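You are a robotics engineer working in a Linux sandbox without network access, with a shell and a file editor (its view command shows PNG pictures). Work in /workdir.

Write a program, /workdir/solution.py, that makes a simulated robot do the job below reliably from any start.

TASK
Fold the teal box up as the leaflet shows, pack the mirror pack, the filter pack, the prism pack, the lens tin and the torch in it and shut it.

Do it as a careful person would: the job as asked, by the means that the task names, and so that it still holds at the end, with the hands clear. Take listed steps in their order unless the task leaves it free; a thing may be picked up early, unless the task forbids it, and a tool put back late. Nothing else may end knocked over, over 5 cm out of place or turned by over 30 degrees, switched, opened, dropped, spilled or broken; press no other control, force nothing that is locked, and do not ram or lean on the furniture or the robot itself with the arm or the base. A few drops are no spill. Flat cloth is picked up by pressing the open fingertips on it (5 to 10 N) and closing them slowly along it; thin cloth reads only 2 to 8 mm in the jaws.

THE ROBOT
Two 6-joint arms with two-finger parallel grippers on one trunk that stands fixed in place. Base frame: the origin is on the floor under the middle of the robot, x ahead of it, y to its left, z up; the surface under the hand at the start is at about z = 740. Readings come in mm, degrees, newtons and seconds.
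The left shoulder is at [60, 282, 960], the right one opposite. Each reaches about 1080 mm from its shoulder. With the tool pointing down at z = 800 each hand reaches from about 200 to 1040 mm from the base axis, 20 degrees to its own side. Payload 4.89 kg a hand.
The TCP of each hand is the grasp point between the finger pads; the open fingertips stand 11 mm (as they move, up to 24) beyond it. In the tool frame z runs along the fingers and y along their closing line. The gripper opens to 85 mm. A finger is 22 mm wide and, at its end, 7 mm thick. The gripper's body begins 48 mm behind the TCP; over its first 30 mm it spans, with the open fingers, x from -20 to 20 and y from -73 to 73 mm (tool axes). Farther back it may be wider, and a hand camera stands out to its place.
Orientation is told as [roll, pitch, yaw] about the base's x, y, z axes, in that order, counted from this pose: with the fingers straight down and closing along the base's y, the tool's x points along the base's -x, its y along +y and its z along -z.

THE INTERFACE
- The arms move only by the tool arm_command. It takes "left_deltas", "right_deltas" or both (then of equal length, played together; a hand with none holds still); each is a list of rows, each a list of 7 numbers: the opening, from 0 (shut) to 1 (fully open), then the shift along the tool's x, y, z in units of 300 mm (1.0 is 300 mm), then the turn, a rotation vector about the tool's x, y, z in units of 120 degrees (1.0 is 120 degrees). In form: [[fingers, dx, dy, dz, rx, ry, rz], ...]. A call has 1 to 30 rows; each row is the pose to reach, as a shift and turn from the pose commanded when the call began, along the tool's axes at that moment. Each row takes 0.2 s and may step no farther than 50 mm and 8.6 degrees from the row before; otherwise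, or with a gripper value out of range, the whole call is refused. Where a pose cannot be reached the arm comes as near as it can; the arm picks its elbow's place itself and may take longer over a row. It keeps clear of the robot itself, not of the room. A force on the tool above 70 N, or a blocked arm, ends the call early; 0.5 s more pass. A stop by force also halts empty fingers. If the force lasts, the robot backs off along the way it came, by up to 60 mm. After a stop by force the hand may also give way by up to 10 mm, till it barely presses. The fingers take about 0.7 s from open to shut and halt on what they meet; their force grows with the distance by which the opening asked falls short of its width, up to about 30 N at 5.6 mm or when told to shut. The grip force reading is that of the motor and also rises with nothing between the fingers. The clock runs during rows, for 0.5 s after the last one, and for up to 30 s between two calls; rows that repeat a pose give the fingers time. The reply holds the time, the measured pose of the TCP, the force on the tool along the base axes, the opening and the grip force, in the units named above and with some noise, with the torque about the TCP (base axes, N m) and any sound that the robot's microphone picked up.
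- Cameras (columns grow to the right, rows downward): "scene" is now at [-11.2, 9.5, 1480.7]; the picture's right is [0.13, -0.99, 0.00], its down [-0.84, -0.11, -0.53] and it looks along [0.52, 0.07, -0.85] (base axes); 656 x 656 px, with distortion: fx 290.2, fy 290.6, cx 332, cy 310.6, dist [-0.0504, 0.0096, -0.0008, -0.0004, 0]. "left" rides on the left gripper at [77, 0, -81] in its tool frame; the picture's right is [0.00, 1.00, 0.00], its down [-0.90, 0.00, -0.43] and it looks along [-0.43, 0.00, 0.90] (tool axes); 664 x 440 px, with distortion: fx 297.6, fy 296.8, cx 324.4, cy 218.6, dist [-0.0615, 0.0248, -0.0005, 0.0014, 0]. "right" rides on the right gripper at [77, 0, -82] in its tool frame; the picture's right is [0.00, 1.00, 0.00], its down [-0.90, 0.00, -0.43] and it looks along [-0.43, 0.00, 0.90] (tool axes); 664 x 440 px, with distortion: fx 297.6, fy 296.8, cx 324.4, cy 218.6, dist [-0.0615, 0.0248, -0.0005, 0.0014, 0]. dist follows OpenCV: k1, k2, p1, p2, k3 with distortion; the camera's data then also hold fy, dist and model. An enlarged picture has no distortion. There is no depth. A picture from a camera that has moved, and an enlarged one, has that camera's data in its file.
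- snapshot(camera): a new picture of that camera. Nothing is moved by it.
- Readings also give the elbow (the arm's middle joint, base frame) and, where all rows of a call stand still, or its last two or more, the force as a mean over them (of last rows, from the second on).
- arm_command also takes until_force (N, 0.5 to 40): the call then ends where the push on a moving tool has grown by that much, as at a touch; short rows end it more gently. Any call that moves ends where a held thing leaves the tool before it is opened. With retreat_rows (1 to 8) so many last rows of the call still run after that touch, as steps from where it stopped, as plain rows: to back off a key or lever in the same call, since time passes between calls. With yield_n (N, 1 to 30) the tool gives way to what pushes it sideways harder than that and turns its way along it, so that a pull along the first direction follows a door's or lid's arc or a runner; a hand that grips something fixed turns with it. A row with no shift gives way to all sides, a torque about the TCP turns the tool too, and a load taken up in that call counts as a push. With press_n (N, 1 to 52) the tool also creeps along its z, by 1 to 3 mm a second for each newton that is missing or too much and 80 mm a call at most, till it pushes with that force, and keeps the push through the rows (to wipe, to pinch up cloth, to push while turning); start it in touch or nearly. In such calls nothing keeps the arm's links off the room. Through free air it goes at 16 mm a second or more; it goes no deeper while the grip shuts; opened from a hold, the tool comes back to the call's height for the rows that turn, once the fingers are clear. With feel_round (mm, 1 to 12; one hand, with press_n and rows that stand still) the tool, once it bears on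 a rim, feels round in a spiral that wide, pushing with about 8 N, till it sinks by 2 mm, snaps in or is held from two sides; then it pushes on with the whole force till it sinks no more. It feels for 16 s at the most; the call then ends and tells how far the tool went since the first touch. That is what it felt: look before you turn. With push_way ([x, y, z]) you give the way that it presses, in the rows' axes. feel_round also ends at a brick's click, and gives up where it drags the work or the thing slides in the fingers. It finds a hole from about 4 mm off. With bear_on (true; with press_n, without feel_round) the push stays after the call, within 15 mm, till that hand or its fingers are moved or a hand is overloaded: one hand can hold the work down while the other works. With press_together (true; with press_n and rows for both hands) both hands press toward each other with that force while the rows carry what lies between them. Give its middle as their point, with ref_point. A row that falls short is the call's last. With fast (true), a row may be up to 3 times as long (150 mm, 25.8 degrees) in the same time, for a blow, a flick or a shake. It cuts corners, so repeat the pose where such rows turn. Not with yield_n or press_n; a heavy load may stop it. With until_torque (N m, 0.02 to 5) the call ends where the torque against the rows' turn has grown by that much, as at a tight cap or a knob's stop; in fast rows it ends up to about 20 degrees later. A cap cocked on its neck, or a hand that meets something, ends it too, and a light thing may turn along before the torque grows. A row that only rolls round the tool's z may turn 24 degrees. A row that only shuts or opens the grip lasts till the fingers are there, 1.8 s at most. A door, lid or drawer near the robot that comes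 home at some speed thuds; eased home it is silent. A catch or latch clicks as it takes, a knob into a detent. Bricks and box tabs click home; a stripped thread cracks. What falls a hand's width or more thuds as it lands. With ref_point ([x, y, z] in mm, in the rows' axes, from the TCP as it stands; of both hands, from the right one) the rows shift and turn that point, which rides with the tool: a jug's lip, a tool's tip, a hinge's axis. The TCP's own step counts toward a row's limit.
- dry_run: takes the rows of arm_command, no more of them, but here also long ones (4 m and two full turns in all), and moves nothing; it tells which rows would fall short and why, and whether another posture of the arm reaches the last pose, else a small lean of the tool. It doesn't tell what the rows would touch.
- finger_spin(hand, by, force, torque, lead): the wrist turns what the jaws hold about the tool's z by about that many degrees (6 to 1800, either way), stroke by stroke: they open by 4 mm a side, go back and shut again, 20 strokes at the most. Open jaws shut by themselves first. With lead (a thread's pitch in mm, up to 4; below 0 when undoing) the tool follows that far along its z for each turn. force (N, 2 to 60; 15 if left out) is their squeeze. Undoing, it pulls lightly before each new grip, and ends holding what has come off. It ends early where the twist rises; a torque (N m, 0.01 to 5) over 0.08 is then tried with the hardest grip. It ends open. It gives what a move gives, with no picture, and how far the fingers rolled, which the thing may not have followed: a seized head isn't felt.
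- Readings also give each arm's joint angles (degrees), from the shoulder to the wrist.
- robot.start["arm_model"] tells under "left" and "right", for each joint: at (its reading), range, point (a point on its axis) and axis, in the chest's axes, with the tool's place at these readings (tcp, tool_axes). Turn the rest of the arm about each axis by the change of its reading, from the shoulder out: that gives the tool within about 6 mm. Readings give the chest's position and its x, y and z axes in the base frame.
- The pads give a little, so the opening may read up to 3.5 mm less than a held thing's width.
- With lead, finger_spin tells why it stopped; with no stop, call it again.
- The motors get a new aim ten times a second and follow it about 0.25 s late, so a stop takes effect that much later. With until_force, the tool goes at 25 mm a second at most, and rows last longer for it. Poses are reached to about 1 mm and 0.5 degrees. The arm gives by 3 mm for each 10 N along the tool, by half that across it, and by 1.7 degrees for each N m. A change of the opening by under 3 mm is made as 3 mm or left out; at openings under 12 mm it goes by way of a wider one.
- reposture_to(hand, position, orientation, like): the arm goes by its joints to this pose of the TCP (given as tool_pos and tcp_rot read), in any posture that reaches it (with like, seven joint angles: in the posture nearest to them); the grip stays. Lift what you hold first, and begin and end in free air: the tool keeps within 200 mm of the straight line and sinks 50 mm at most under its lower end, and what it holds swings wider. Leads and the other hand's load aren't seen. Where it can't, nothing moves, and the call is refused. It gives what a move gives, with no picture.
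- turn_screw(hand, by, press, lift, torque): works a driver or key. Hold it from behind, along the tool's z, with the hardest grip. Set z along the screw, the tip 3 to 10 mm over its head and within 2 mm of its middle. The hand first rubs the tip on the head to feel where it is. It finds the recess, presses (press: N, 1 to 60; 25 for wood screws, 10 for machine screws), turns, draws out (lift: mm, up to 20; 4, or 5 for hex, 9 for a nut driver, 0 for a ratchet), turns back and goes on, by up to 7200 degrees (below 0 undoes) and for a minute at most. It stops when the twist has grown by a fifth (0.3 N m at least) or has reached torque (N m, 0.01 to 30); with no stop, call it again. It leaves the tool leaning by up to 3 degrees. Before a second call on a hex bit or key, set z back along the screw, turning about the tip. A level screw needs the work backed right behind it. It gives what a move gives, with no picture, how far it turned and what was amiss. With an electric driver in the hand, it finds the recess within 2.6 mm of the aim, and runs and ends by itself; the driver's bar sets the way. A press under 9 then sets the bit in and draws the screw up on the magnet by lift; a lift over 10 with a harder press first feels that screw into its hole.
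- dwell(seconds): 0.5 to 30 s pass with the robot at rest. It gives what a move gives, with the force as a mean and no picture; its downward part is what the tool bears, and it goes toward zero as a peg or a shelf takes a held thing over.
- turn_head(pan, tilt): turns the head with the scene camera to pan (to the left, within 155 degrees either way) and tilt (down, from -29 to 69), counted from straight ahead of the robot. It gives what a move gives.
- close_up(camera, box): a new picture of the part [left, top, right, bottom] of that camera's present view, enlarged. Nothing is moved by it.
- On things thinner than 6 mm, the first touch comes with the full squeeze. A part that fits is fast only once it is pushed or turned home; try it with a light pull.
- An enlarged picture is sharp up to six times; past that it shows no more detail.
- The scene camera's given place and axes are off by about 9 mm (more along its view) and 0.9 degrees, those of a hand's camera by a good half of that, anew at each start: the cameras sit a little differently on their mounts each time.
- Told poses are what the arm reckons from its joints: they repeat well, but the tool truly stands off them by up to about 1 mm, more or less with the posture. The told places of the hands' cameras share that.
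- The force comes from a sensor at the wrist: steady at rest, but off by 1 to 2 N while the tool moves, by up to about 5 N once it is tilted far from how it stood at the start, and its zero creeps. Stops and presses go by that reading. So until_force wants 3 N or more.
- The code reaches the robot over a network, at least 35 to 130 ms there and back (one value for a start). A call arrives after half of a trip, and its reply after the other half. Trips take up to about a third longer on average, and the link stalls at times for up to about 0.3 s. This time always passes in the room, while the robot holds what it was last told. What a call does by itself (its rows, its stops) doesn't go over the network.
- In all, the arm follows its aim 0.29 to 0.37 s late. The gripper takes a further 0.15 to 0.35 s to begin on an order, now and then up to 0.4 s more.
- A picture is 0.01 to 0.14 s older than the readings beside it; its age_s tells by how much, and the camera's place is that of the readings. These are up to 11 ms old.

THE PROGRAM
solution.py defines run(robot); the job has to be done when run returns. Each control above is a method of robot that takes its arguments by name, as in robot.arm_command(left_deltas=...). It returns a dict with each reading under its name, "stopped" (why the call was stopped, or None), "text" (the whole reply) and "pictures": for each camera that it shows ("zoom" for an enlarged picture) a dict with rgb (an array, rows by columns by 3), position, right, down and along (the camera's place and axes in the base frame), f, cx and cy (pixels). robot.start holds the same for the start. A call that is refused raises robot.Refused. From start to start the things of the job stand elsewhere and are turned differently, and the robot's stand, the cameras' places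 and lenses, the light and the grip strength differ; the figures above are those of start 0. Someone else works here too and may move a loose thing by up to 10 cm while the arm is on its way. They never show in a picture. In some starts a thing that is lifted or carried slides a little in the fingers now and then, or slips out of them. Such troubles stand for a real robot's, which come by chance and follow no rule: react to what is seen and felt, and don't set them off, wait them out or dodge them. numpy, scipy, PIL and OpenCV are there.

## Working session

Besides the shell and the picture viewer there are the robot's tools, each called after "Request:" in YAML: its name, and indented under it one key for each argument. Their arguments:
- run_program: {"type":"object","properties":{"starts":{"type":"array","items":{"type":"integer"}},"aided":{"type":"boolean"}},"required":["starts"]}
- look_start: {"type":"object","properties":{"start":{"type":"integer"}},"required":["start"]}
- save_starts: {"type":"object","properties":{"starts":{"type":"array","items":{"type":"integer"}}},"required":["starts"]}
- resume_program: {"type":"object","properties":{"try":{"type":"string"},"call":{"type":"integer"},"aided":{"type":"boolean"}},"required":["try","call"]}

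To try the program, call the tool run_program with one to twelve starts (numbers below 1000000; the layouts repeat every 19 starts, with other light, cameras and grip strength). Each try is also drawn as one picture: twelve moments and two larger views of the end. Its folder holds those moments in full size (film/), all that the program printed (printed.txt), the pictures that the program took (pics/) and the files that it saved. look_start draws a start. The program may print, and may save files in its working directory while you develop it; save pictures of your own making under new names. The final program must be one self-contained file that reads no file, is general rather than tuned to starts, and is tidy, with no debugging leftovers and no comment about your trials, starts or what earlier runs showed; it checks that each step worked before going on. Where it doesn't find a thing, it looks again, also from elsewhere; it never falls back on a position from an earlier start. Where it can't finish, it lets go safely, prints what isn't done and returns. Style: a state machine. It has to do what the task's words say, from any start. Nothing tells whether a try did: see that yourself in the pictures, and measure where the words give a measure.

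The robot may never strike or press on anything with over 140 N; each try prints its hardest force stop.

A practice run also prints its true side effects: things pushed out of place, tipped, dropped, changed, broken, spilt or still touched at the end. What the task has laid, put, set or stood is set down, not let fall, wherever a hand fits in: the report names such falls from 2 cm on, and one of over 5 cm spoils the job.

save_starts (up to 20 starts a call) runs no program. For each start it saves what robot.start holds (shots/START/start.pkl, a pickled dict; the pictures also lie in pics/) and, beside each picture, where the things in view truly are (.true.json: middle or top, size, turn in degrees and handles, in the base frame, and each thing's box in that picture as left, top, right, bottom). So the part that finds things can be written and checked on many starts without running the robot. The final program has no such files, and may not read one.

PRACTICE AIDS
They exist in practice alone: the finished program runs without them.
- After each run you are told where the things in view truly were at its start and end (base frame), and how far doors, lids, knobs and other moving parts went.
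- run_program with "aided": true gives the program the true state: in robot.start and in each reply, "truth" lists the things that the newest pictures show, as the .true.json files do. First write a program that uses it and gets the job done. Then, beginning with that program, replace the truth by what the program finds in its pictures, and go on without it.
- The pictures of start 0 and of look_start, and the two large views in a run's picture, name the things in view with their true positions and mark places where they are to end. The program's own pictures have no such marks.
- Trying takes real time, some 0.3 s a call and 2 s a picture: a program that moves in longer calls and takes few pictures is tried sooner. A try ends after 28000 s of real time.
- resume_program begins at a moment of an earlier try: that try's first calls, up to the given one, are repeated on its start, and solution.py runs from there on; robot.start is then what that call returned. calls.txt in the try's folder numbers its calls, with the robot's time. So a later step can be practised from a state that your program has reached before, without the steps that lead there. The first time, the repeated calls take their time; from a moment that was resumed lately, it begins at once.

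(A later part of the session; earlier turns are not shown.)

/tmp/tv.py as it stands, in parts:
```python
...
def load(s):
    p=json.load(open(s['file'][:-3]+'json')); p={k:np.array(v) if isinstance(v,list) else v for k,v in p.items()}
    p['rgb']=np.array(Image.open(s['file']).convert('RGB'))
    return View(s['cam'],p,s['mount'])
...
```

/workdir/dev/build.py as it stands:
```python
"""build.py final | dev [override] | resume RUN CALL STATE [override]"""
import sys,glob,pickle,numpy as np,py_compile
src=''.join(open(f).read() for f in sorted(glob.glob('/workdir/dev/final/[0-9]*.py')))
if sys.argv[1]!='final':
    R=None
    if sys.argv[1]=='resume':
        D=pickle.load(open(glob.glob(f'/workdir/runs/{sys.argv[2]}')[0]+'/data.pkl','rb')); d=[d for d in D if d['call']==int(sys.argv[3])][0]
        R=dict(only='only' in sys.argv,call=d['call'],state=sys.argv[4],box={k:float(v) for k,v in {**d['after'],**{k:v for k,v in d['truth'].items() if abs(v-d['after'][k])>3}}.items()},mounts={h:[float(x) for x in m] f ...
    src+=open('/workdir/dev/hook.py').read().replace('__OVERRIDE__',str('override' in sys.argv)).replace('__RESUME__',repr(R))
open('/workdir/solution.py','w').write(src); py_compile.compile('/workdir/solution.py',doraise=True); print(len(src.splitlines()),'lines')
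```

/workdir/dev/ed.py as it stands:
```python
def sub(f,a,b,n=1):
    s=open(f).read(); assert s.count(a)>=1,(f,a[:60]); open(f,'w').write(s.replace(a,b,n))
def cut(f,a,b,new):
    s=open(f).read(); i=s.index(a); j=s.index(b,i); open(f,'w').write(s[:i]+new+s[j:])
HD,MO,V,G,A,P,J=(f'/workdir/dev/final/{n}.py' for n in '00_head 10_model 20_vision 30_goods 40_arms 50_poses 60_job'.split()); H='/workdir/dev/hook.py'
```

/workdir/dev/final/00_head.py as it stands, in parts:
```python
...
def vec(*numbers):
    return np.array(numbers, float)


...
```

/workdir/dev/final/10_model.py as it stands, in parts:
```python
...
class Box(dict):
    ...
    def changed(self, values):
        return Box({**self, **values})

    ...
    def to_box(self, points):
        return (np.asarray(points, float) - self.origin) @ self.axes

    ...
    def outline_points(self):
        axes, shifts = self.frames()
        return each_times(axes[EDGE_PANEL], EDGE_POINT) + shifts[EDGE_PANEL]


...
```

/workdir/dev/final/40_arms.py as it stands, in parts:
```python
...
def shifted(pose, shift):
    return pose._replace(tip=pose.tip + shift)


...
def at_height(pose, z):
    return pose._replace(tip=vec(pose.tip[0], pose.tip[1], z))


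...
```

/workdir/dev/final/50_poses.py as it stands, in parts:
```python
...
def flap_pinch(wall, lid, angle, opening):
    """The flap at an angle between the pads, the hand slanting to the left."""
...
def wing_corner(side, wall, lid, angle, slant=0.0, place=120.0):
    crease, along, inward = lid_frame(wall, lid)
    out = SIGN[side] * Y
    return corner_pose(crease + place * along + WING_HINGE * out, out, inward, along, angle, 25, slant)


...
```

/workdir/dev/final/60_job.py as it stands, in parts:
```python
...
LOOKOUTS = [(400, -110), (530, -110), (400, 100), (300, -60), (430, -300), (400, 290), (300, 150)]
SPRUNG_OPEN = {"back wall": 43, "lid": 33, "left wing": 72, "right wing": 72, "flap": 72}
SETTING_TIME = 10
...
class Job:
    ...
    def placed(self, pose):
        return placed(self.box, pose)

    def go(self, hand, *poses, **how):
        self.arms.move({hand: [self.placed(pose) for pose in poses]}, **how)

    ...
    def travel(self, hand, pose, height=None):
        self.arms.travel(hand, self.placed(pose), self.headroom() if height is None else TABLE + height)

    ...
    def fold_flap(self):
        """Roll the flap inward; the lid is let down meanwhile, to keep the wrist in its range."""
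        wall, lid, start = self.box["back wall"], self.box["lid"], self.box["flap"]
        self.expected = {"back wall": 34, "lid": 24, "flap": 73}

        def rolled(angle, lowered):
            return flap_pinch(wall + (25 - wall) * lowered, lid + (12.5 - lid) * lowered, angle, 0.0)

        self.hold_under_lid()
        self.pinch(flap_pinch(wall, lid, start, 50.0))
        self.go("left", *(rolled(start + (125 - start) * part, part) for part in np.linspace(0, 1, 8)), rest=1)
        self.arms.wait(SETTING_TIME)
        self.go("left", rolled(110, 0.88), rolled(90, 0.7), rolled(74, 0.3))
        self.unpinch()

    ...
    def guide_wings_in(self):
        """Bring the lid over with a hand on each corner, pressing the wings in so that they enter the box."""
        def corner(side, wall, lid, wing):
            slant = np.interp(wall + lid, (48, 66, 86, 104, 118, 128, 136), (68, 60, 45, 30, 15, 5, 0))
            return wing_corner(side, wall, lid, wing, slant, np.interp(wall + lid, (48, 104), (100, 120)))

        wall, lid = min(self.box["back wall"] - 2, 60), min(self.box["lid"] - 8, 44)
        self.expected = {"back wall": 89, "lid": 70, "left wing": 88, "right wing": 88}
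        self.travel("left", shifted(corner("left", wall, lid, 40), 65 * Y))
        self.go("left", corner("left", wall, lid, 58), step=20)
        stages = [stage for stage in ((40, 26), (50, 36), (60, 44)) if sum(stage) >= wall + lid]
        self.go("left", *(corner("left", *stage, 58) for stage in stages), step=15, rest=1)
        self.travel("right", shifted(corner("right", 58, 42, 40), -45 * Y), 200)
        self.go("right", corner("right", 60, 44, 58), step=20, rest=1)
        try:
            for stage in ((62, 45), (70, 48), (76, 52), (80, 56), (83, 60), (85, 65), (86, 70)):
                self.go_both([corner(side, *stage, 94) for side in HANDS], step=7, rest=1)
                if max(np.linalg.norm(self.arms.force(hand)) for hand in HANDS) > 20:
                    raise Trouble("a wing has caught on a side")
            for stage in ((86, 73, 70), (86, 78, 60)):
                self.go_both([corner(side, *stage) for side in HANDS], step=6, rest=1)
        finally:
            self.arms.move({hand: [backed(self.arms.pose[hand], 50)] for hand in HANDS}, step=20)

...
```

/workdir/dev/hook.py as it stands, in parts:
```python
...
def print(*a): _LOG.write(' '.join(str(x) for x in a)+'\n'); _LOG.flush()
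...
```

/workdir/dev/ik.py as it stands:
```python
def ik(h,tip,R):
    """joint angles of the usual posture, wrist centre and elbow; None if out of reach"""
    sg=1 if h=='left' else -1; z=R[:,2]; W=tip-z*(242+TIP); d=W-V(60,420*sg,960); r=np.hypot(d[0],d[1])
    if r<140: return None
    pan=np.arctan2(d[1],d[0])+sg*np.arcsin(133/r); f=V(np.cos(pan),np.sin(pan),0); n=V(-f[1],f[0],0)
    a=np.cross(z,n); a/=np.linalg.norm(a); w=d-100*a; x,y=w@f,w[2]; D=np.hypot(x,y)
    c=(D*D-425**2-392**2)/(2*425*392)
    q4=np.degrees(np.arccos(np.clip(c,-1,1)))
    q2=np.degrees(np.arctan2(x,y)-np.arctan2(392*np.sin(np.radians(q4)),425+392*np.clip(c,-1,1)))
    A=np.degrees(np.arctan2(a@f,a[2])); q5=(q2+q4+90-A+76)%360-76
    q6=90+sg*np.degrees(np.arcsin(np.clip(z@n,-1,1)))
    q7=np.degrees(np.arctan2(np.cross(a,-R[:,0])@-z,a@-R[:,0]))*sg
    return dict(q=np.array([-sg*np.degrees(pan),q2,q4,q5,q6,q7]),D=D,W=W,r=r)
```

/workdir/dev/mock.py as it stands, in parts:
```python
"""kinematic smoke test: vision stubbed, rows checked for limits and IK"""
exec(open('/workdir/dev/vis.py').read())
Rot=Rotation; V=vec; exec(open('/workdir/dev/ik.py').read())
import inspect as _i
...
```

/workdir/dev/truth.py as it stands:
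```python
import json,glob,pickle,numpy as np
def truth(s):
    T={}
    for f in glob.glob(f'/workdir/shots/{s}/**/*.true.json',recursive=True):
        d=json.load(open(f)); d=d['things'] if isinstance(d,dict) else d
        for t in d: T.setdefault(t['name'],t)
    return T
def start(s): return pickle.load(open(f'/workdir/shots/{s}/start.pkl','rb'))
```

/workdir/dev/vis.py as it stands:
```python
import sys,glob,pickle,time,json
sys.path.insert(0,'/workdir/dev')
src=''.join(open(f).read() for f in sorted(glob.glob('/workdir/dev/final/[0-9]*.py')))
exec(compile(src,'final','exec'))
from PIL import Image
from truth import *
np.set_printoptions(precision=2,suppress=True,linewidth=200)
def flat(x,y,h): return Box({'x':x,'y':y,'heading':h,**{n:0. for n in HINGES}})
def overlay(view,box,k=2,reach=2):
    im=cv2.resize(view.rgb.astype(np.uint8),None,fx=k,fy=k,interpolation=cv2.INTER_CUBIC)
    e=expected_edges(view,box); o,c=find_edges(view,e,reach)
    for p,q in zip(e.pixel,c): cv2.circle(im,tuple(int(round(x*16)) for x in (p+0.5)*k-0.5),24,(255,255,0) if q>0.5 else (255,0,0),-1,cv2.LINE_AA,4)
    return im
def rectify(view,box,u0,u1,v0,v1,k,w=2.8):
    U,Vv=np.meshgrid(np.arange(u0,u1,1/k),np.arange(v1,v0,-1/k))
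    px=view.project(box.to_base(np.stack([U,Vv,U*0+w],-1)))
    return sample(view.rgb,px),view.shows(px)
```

```bash
cd /workdir && cat > dev/t_corner.py <<'E'
exec(open('/workdir/dev/vis.py').read()); V=vec; exec(open('/workdir/dev/ik.py').read())
import pickle
S=pickle.load(open('/workdir/shots/0/start.pkl','rb'))
print([(round(j['at']),j['range']) for j in S['arm_model']['left']['joints']] if 'joints' in S['arm_model']['left'] else S['arm_model']['left'])
def corner(side, wall, lid, wing):
    slant = np.interp(wall + lid, (48, 66, 86, 104, 118, 128, 136), (68, 60, 45, 30, 15, 5, 0))
    return wing_corner(side, wall, lid, wing, slant, np.interp(wall + lid, (48, 104), (100, 120)))
for bw in (15,18,22,24,26,30,35,43):
    box=flat(444,295,1).changed({'back wall':bw,'lid':25,'flap':70,'left wing':70,'right wing':70})
    head=max(box.outline_points()[:,2].max()+50,850)
    w,l=bw-2,17
    a=placed(box,shifted(corner('left',w,l,40),65*Y)); b=placed(box,corner('left',w,l,58))
    print(bw,round(head-740))
    for p in (at_height(a,head),a,b):
        r=ik('left',p.tip,p.axes); print('   ',box.to_box(p.tip).round(),r['q'].round(),round(r['D']),r['W'].round())
E
python3 dev/t_corner.py
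```

```text
{'at': [-0.14, 14.24, 0.0, 83.84, 98.1, 89.99, -0.13], 'range': [[-170.0, 170.0], [-95.0, 112.0], [0.0, 0.0], [2.0, 164.0], [-66.0, 273.0], [-170.0, 170.0], [-175.0, 175.0]], 'point': [[60.0, 420.0, 0.0], [60.3, 282.0, 0.0], [60.3, 282.0, 0.0], [164.5, 413.3, 411.9], [552.6, 414.2, 356.9], [553.0, 287.2, 356.9], [653.0, 287.4, 256.9]], 'axis': [[0.0, 0.0, -1.0], [-0.0025, 1.0, 0.0], [0.0, 0.0, 0.0], [-0.0025, 1.0, 0.0], [0.0025, -1.0, 0.0], [1.0, 0.0025, 0.0004], [-0.0004, 0.0002, 1.0]], 'slides': [False, False, False, False, False, False, False], 'tcp': [653.1, 287.4, 114.9], 'tool_axes': [[-1.0, -0.0002, -0.0004], [-0.0002, 1.0, -0.0002], [0.0004, -0.0002, -1.0]]}
15 214
    [220. 152. 214.] [-15.  80.   0.   2.  91.  30.] 842 [ 915.  513. 1006.]
    [220. 152.  66.] [-15.  90.   0.  12.  91.  30.] 830 [915. 513. 859.]
    [220.  82.  66.] [-10.  90.   0.  12.  87.  31.] 826 [916. 442. 859.]
18 222
    [217. 152. 222.] [-15.  79.   0.   3.  91.  29.] 834 [ 908.  513. 1028.]
    [217. 152.  73.] [-15.  89.   0.  13.  91.  29.] 818 [908. 513. 879.]
    [217.  82.  73.] [-10.  85.   9.  18.  87.  31.] 815 [909. 442. 879.]
22 232
    [211. 152. 232.] [-15.  77.   0.   5.  91.  28.] 823 [ 898.  513. 1056.]
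    [211. 152.  81.] [-15.  77.  22.  27.  91.  28.] 802 [898. 513. 904.]
    [211.  82.  81.] [-11.  75.  25.  28.  87.  30.] 798 [899. 442. 904.]
24 237
    [209. 152. 237.] [-15.  76.   0.   6.  91.  28.] 817 [ 892.  512. 1069.]
    [209. 152.  85.] [-15.  73.  28.  31.  91.  28.] 793 [892. 512. 917.]
    [209.  82.  85.] [-11.  72.  30.  32.  87.  30.] 790 [893. 442. 917.]
26 242
    [206. 152. 242.] [-16.  68.  14.  14.  91.  27.] 811 [ 885.  512. 1082.]
    [206. 152.  89.] [-16.  70.  32.  34.  91.  27.] 785 [885. 512. 930.]
    [206.  82.  89.] [-11.  69.  34.  35.  87.  29.] 781 [887. 442. 930.]
30 251
    [199. 152. 251.] [-16.  61.  25.  22.  91.  26.] 798 [ 871.  512. 1107.]
    [199. 152.  97.] [-16.  64.  41.  41.  91.  26.] 766 [871. 512. 954.]
    [199.  82.  97.] [-11.  64.  42.  42.  86.  29.] 763 [873. 442. 954.]
35 260
    [191. 152. 260.] [-16.  54.  34.  28.  90.  25.] 782 [ 853.  514. 1133.]
    [191. 152. 107.] [-16.  59.  48.  47.  90.  25.] 745 [853. 514. 980.]
    [191.  82. 107.] [-11.  58.  50.  48.  86.  28.] 741 [855. 443. 980.]
43 272
    [176. 152. 272.] [-18.  47.  43.  35.  89.  23.] 759 [ 825.  522. 1163.]
    [176. 152. 122.] [-18.  52.  58.  54.  89.  23.] 716 [ 825.  522. 1013.]
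    [176.  82. 122.] [-12.  51.  59.  55.  84.  25.] 711 [ 826.  451. 1013.]
```

```bash
cd /workdir && python3 - <<'E'
import glob,re,pickle
rows=[]
for d in sorted(glob.glob('runs/0[456]*_start*')):
    try: L=open(d+'/log.txt').read().split('== '); D=pickle.load(open(d+'/data.pkl','rb'))
    except: continue
    s=[s for s in L if s.startswith('fold_flap')]
    r=[r for r in D if r['kind']=='inspect' and r['expected'].get('flap')==73]
    if not s or not r: continue
    T=r[-1]['truth']; lines=s[-1].splitlines()
    i=[k for k,l in enumerate(lines) if re.search(r'flap=1[12]\d',l)]
    if not i: continue
    m=re.search(r'L ([-\d.,]+) F ([-\d.,]+) (g\S+)',lines[i[0]]); m0=re.search(r'F ([-\d.,]+)',lines[i[0]-2]); lid=re.search(r'lid=(\d+)',lines[i[0]])
    j=D.index(r[-1]) if False else [k for k,x in enumerate(D) if x is r[-1]][0]
    p=[x for x in D[:j] if x['kind']=='inspect'][-1]
    err={k:round(p['after'][k]-p['truth'][k],1) for k in ('x','back wall','lid')}
    F=[round(float(a)-float(b),1) for a,b in zip(m.group(2).split(','),m0.group(1).split(','))]
    rows.append((round(T['back wall']),round(T['lid']),round(T['flap']),'lid@',lid and lid.group(1),F,m.group(3),round(p['truth']['back wall']),list(err.values()),d[5:]))
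for r in sorted(rows,key=lambda r:r[0])[::2]: print(*r)
E
```

```text
22 25 70 lid@ 32 [4.1, 3.1, -0.8] g3/27 45 [np.float64(-0.2), np.float64(0.6), np.float64(-0.7)] 060_start146
24 25 70 lid@ 29 [3.9, -2.3, 4.8] g3/36 44 [np.float64(0.2), np.float64(-0.2), np.float64(0.1)] 045_start34
25 26 71 lid@ 29 [2.3, -2.6, 3.0] g3/36 44 [np.float64(-1.3), np.float64(-0.3), np.float64(-0.2)] 046_start54
25 26 71 lid@ 29 [4.1, 4.5, 4.5] g3/27 45 [np.float64(-0.4), np.float64(-0.2), np.float64(0.1)] 054_start116
26 26 70 lid@ 28 [1.2, 0.6, -0.4] g3/34 44 [np.float64(0.6), np.float64(0.3), np.float64(-0.2)] 049_start101
28 26 72 lid@ 26 [1.7, -0.1, 1.8] g3/33 44 [np.float64(-0.9), np.float64(-0.4), np.float64(-0.1)] 049_start109
29 26 72 lid@ 25 [1.3, -0.2, 1.3] g3/33 44 [np.float64(0.3), np.float64(0.6), np.float64(-0.7)] 049_start100
30 26 72 lid@ 23 [0.0, 1.1, 1.3] g3/35 44 [np.float64(0.1), np.float64(0.9), np.float64(-1.1)] 044_start16
30 26 72 lid@ 25 [2.5, -1.3, -1.4] g3/35 44 [np.float64(-0.1), np.float64(-1.0), np.float64(1.2)] 046_start39
30 25 71 lid@ 24 [4.6, -4.0, 4.1] g3/18 44 [np.float64(0.2), np.float64(-1.0), np.float64(1.1)] 054_start115
30 26 71 lid@ 25 [0.6, -0.9, -2.0] g3/31 44 [np.float64(-1.7), np.float64(-0.7), np.float64(0.6)] 054_start122
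30 26 72 lid@ 24 [-0.8, 0.6, 2.6] g3/31 44 [np.float64(-0.3), np.float64(-0.5), np.float64(0.5)] 057_start135
30 27 72 lid@ 24 [0.6, -2.2, -0.1] g3/23 43 [np.float64(-0.8), np.float64(-0.1), np.float64(-0.3)] 060_start141
31 25 72 lid@ 24 [1.9, 2.0, 0.1] g3/29 43 [np.float64(-1.8), np.float64(0.5), np.float64(-0.7)] 045_start27
31 26 73 lid@ 22 [-3.6, 2.1, -0.7] g3/33 41 [np.float64(0.0), np.float64(0.2), np.float64(0.2)] 054_start117
31 26 72 lid@ 23 [1.8, -0.6, 2.0] g3/35 43 [np.float64(-0.6), np.float64(-1.5), np.float64(1.6)] 057_start130
31 26 72 lid@ 23 [3.7, -1.5, 5.1] g3/30 43 [np.float64(-1.5), np.float64(0.4), np.float64(-0.4)] 060_start144
32 25 72 lid@ 22 [0.1, -0.5, 1.0] g3/18 42 [np.float64(0.0), np.float64(-0.2), np.float64(0.2)] 044_start1
32 25 72 lid@ 19 [-1.0, 0.7, 2.5] g3/35 42 [np.float64(-1.9), np.float64(-0.5), np.float64(0.0)] 045_start19
32 26 72 lid@ 20 [-2.1, 0.9, -2.2] g3/35 41 [np.float64(1.3), np.float64(-0.5), np.float64(0.9)] 046_start52
32 27 72 lid@ 22 [2.4, 1.9, 3.4] g3/31 44 [np.float64(-1.3), np.float64(-0.2), np.float64(0.1)] 054_start118
32 25 72 lid@ 23 [-0.2, -1.5, 3.8] g3/22 44 [np.float64(-1.2), np.float64(-0.2), np.float64(0.3)] 057_start128
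32 25 72 lid@ 20 [0.1, -0.6, 1.4] g3/28 43 [np.float64(0.1), np.float64(1.7), np.float64(-1.8)] 060_start140
33 25 72 lid@ 20 [-2.2, 0.4, 0.1] g3/25 42 [np.float64(-1.2), np.float64(-0.3), np.float64(-0.2)] 045_start28
33 25 72 lid@ 21 [-0.6, -2.3, 0.8] g3/27 42 [np.float64(0.1), np.float64(-0.1), np.float64(0.2)] 046_start43
33 26 73 lid@ 16 [0.3, 1.7, -1.3] g3/23 41 [np.float64(-0.1), np.float64(0.6), np.float64(-0.6)] 049_start105
33 26 73 lid@ 20 [1.3, 2.7, 0.4] g3/27 43 [np.float64(-0.4), np.float64(-0.9), np.float64(0.8)] 054_start114
33 25 72 lid@ 20 [0.8, 0.8, 2.2] g3/37 44 [np.float64(-1.7), np.float64(0.5), np.float64(-0.6)] 060_start143
34 24 73 lid@ 20 [-0.1, 0.3, 1.5] g3/18 43 [np.float64(0.4), np.float64(0.6), np.float64(-0.7)] 044_start11
34 23 74 lid@ 13 [0.1, 0.6, 1.0] g3/21 39 [np.float64(0.7), np.float64(1.4), np.float64(-2.1)] 045_start25
34 24 73 lid@ 15 [0.8, -1.7, 1.0] g3/39 41 [np.float64(-0.1), np.float64(0.2), np.float64(-0.3)] 045_start32
34 26 74 lid@ 14 [-0.3, 1.0, -0.4] g3/15 42 [np.float64(-0.5), np.float64(-0.5), np.float64(0.6)] 049_start111
34 27 73 lid@ 18 [-1.4, -4.2, 1.5] g3/15 42 [np.float64(-1.0), np.float64(0.3), np.float64(-0.4)] 057_start129
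34 26 73 lid@ 16 [-2.7, 0.5, -0.3] g3/33 43 [np.float64(0.2), np.float64(0.1), np.float64(0.1)] 060_start142
35 25 74 lid@ 14 [-1.1, -5.0, 0.2] g3 44 [0.0, 0.0, 0.0] 041_start0
35 25 73 lid@ 19 [-1.7, -0.8, 1.7] g3/19 44 [np.float64(-2.3), np.float64(-0.0), np.float64(-0.3)] 045_start23
35 26 73 lid@ 18 [-3.4, -0.8, 2.4] g3/18 44 [np.float64(-0.3), np.float64(0.3), np.float64(-0.3)] 049_start102
35 26 73 lid@ 16 [-1.1, -2.0, -2.2] g3/27 43 [np.float64(-0.7), np.float64(-0.8), np.float64(1.1)] 054_start112
35 26 72 lid@ 19 [-1.8, 3.5, -1.1] g3/30 43 [np.float64(-0.4), np.float64(-0.8), np.float64(0.9)] 060_start138
36 25 73 lid@ 18 [-2.9, -0.3, -0.7] g3/18 44 [np.float64(-2.8), np.float64(-0.7), np.float64(0.4)] 057_start124
37 23 74 lid@ 12 [-3.2, -0.6, -1.9] g3/33 43 [np.float64(-0.2), np.float64(-0.0), np.float64(0.0)] 054_start119
```

```bash
cd /workdir && python3 - <<'E'
exec(open('/workdir/dev/ed.py').read())
sub(J,'''        """Roll the flap inward; the lid is let down meanwhile, to keep the wrist in its range."""''',
'''        """Roll the flap inward; the lid is let down meanwhile, to keep the wrist in its range, and is kept taut."""''')
sub(J,'''            return flap_pinch(wall + (25 - wall) * lowered, lid + (12.5 - lid) * lowered, angle, 0.0)
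''','''            pose = flap_pinch(wall + (25 - wall) * lowered, lid + (12.5 - lid) * lowered, angle, 0.0)
            return shifted(pose, lowered * vec(1.4, 0, 1))
''')
sub(J,'''        self.travel("left", shifted(corner("left", wall, lid, 40), 65 * Y))
        self.go("left", corner("left", wall, lid, 58), step=20)
''','''        beside = shifted(corner("left", wall, lid, 40), 65 * Y)
        self.travel("left", shifted(beside, vec(-25, 10, 40)))
        self.go("left", beside, corner("left", wall, lid, 58), step=20)
''')
E
awk 'length>120' dev/final/*.py; grep -n "INSPECT" runs/060_start146/log.txt | tail -14 | cut -c1-60; python3 dev/build.py resume 060_start146 468 WINGS_IN
```

```text
247:  INSPECT #251 604s cpu0.3 x=439.9(-0.1) y=291.6(-0.4) h
269:  INSPECT #273 662s cpu0.2 x=440.4(-0.6) y=292.8(-0.2) h
292:  INSPECT #296 715s cpu0.3 x=441.7(-0.3) y=293.2(+0.2) h
316:  INSPECT #320 772s cpu0.3 x=442.8(-0.2) y=293.6(-0.4) h
339:  INSPECT #343 835s cpu0.6 x=443.6(-0.4) y=294.8(-0.2) h
365:  INSPECT #368 885s cpu0.5 x=443.8(-0.2) y=294.8(-0.2) h
393:  INSPECT #393 934s cpu0.5 x=443.6(-0.4) y=294.5(-0.5) h
423:  INSPECT #418 982s cpu0.5 x=443.6(-0.4) y=294.8(-0.2) h
455:  INSPECT #443 1029s cpu0.5 x=443.4(-0.6) y=294.7(-0.3) 
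489:  INSPECT #468 1077s cpu0.6 x=443.6(-0.4) y=294.9(-0.1) 
509:  INSPECT #477 1096s cpu0.6 x=443.6(-0.4) y=294.6(-0.4) 
529:  INSPECT #486 1116s cpu0.6 x=443.7(-0.3) y=294.7(-0.3) 
549:  INSPECT #495 1134s cpu0.6 x=443.6(-0.4) y=294.7(-0.3) 
569:  INSPECT #504 1153s cpu0.6 x=443.7(-0.3) y=294.9(-0.1) 
1600 lines
```

Request:
resume_program:
  try: "runs/060_start146"
  call: 468
  aided: true

```text
start 146: the program ran to its end; ended at 1192 s after 59 calls; force stops 0; side effects: none; picture: runs/061_start146/film.png
truly, at the start (base frame, mm): teal box middle [478.0, 216.0, 741.0], turned -101.0 degrees; mirror pack middle [574.0, -78.0, 753.0], turned -88.0 degrees; teal box inside top [480.0, 216.0, 743.0], turned -101.0 degrees; filter pack middle [577.0, -168.0, 752.0], turned -88.0 degrees; prism pack middle [489.0, -80.0, 755.0], turned -88.0 degrees; lens tin middle [492.0, -170.0, 753.0], turned -88.0 degrees; torch middle [406.0, -128.0, 753.0], turned -88.0 degrees; teal box left lid wing middle [723.0, 269.0, 741.0], turned to 0.0 degrees (shut 90.0, open 0.0); blue cloth middle [711.0, -358.0, 766.0], its own corners [[833.0, -355.0, 745.0], [725.0, -395.0, 745.0], [590.0, -385.0, 764.0], [723.0, -365.0, 792.0]], 20% lying open; teal box left back ear middle [613.0, 301.0, 741.0], turned to 0.0 degrees (shut 90.0, open 0.0); teal box lid middle [700.0, 171.0, 741.0], turned to 0.0 degrees (shut 90.0, open 0.0); grey tray middle [735.0, -385.0, 752.0], turned -180.0 degrees; teal box back wall middle [591.0, 193.0, 741.0], turned to -0.0 degrees (shut 90.0, open 0.0); teal box lid flap middle [804.0, 150.0, 741.0], turned to 0.0 degrees (shut 90.0, open 0.0); teal box right lid wing middle [683.0, 72.0, 741.0], turned to 0.0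 degrees (shut 90.0, open 0.0); teal box left side middle [500.0, 324.0, 741.0], turned to 0.0 degrees (shut 90.0, open 0.0)
truly, at the end (base frame, mm): teal box middle [437.0, 295.0, 741.0], turned -89.0 degrees; teal box inside top [438.0, 295.0, 743.0], turned -89.0 degrees; cream goods tray middle [490.0, -125.0, 746.0], turned -88.0 degrees; teal box left lid wing middle [438.0, 378.0, 771.0], turned to 87.8 degrees (shut 90.0, open 0.0); teal box left side middle [435.0, 382.0, 766.0], turned to 89.7 degrees (shut 90.0, open 0.0); teal box lid middle [443.0, 296.0, 790.0], turned to 91.5 degrees (shut 90.0, open 0.0); teal box right side middle [438.0, 209.0, 766.0], turned to 89.3 degrees (shut 90.0, open 0.0); teal box right lid wing middle [441.0, 213.0, 771.0], turned to 87.7 degrees (shut 90.0, open 0.0); teal box wall top middle [348.0, 294.0, 789.0], turned to 90.9 degrees (shut 90.0, open 0.0); teal box back wall middle [529.0, 297.0, 766.0], turned to 88.5 degrees (shut 90.0, open 0.0); teal box lid flap middle [356.0, 294.0, 770.0], turned to 88.4 degrees (shut 90.0, open 0.0); teal box inner wall middle [352.0, 294.0, 766.0], turned to 88.2 degrees (shut 90.0, open 0.0); teal box front wall middle [345.0, 294.0, 766.0], turned to 89.4 degrees (shut 90.0, open 0.0); orange t-shirt middle [745.0, 705.0, 746.0], its own corners (two of the hem, then the upper outer ends) [[911.0, 829.0, 742.0], [578.0, 829.0, 742.0], [676.0, 726.0, 745.0], [813.0, 722.0, 745.0]], the middle of its top edge [745.0, 805.0, 746.0], 49% lying open; blue cloth middle [711.0, -358.0, 766.0], its own corners [[833.0, -355.0, 745.0], [725.0, -395.0, 745.0], [590.0, -385.0, 764.0], [723.0, -365.0, 792.0]], 20% lying open
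truly, parts that move: teal box left lid wing turns from 90 (shut) to 0 (open) degrees: 0 at the start, 0 to 127.7 on the way, 87.8 at the end; teal box left back ear turns from 90 (shut) to 0 (open) degrees: 0 at the start, -27.9 to 144.5 on the way, 89.5 at the end; teal box lid turns from 90 (shut) to 0 (open) degrees: 0 at the start, -0.2 to 91.5 on the way, 91.5 at the end; teal box back wall turns from 90 (shut) to 0 (open) degrees: -0 at the start, -0.2 to 89.7 on the way, 88.5 at the end; teal box lid flap turns from 90 (shut) to 0 (open) degrees: 0 at the start, 0 to 120.2 on the way, 88.4 at the end; teal box right lid wing turns from 90 (shut) to 0 (open) degrees: 0 at the start, 0 to 126.9 on the way, 87.7 at the end; teal box left side turns from 90 (shut) to 0 (open) degrees: 0 at the start, 0 to 146.7 on the way, 89.7 at the end; teal box right side turns from 90 (shut) to 0 (open) degrees: 0 at the start, 0 to 145.4 on the way, 89.3 at the end
 The box is packed and shut.
```

```bash
cd /workdir && python3 dev/build.py resume 060_start146 320 FLAP only; grep -n "== fold_flap" runs/054_start119/log.txt runs/060_start136/log.txt
```

```text
1600 lines
runs/054_start119/log.txt:329:== fold_flap  #332 798s
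runs/060_start136/log.txt:316:== fold_flap  #319 769s
```

Request:
resume_program:
  try: "runs/060_start146"
  call: 320
  aided: true

```text
start 146: the program ran to its end; ended at 837 s after 26 calls; force stops 0; side effects: none; picture: runs/062_start146/film.png
truly, at the start (base frame, mm): teal box middle [478.0, 216.0, 741.0], turned -101.0 degrees; mirror pack middle [574.0, -78.0, 753.0], turned -88.0 degrees; teal box inside top [480.0, 216.0, 743.0], turned -101.0 degrees; filter pack middle [577.0, -168.0, 752.0], turned -88.0 degrees; prism pack middle [489.0, -80.0, 755.0], turned -88.0 degrees; lens tin middle [492.0, -170.0, 753.0], turned -88.0 degrees; torch middle [406.0, -128.0, 753.0], turned -88.0 degrees; teal box left lid wing middle [723.0, 269.0, 741.0], turned to 0.0 degrees (shut 90.0, open 0.0); blue cloth middle [711.0, -358.0, 766.0], its own corners [[833.0, -355.0, 745.0], [725.0, -395.0, 745.0], [590.0, -385.0, 764.0], [723.0, -365.0, 792.0]], 20% lying open; teal box left back ear middle [613.0, 301.0, 741.0], turned to 0.0 degrees (shut 90.0, open 0.0); teal box lid middle [700.0, 171.0, 741.0], turned to 0.0 degrees (shut 90.0, open 0.0); grey tray middle [735.0, -385.0, 752.0], turned -180.0 degrees; teal box back wall middle [591.0, 193.0, 741.0], turned to -0.0 degrees (shut 90.0, open 0.0); teal box lid flap middle [804.0, 150.0, 741.0], turned to 0.0 degrees (shut 90.0, open 0.0); teal box right lid wing middle [683.0, 72.0, 741.0], turned to 0.0 degrees (shut 90.0, open 0.0); teal box left side middle [500.0, 324.0, 741.0], turned to 0.0 degrees (shut 90.0, open 0.0)
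truly, at the end (base frame, mm): teal box middle [444.0, 294.0, 741.0], turned -89.0 degrees; mirror pack middle [574.0, -78.0, 753.0], turned -88.0 degrees; teal box inside top [446.0, 294.0, 743.0], turned -89.0 degrees; filter pack middle [577.0, -168.0, 752.0], turned -88.0 degrees; prism pack middle [489.0, -80.0, 755.0], turned -88.0 degrees; lens tin middle [492.0, -170.0, 753.0], turned -88.0 degrees; torch middle [406.0, -128.0, 753.0], turned -88.0 degrees; cream goods tray middle [490.0, -125.0, 746.0], turned -88.0 degrees; teal box left lid wing middle [602.0, 385.0, 857.0], turned to 70.0 degrees (shut 90.0, open 0.0); teal box left side middle [443.0, 381.0, 766.0], turned to 89.8 degrees (shut 90.0, open 0.0); teal box left back ear middle [533.0, 355.0, 766.0], turned to 85.9 degrees (shut 90.0, open 0.0); teal box right side middle [445.0, 207.0, 766.0], turned to 89.3 degrees (shut 90.0, open 0.0); teal box right lid wing middle [604.0, 208.0, 857.0], turned to 69.7 degrees (shut 90.0, open 0.0); teal box wall top middle [355.0, 293.0, 789.0], turned to 91.0 degrees (shut 90.0, open 0.0); teal box lid flap middle [646.0, 297.0, 935.0], turned to 73.1 degrees (shut 90.0, open 0.0); teal box lid middle [617.0, 296.0, 845.0], turned to 24.4 degrees (shut 90.0, open 0.0)
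truly, parts that move: teal box left lid wing turns from 90 (shut) to 0 (open) degrees: 0 at the start, 0 to 127.7 on the way, 70 at the end; teal box left back ear turns from 90 (shut) to 0 (open) degrees: 0 at the start, -27.9 to 144.5 on the way, 85.9 at the end; teal box lid turns from 90 (shut) to 0 (open) degrees: 0 at the start, -0.2 to 52.2 on the way, 24.4 at the end; teal box back wall turns from 90 (shut) to 0 (open) degrees: -0 at the start, -0.2 to 45.4 on the way, 36.1 at the end; teal box lid flap turns from 90 (shut) to 0 (open) degrees: 0 at the start, 0 to 124.4 on the way, 73.1 at the end; teal box right lid wing turns from 90 (shut) to 0 (open) degrees: 0 at the start, 0 to 126.9 on the way, 69.7 at the end; teal box left side turns from 90 (shut) to 0 (open) degrees: 0 at the start, 0 to 146.7 on the way, 89.8 at the end; teal box right side turns from 90 (shut) to 0 (open) degrees: 0 at the start, 0 to 145.4 on the way, 89.3 at the end
 The box is packed and shut.
```

```bash
cd /workdir && grep -E "flap=1[12]" runs/062_start146/log.txt | cut -c1-170; python3 dev/build.py dev
```

```text
    #331 797s L 253.0,20.2,135.0 F -0.9,2.8,0.2 g3/27 | r -26.9,-28.6,6.8 F -3.3,-4.2,34.7 g0/22 | lid=12 flap=124 @444,294
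    #332 807s r -26.1,-28.4,7.0 F -1.6,-3.6,34.1 g0/22 | lid=12 flap=124 @444,295
1600 lines
```

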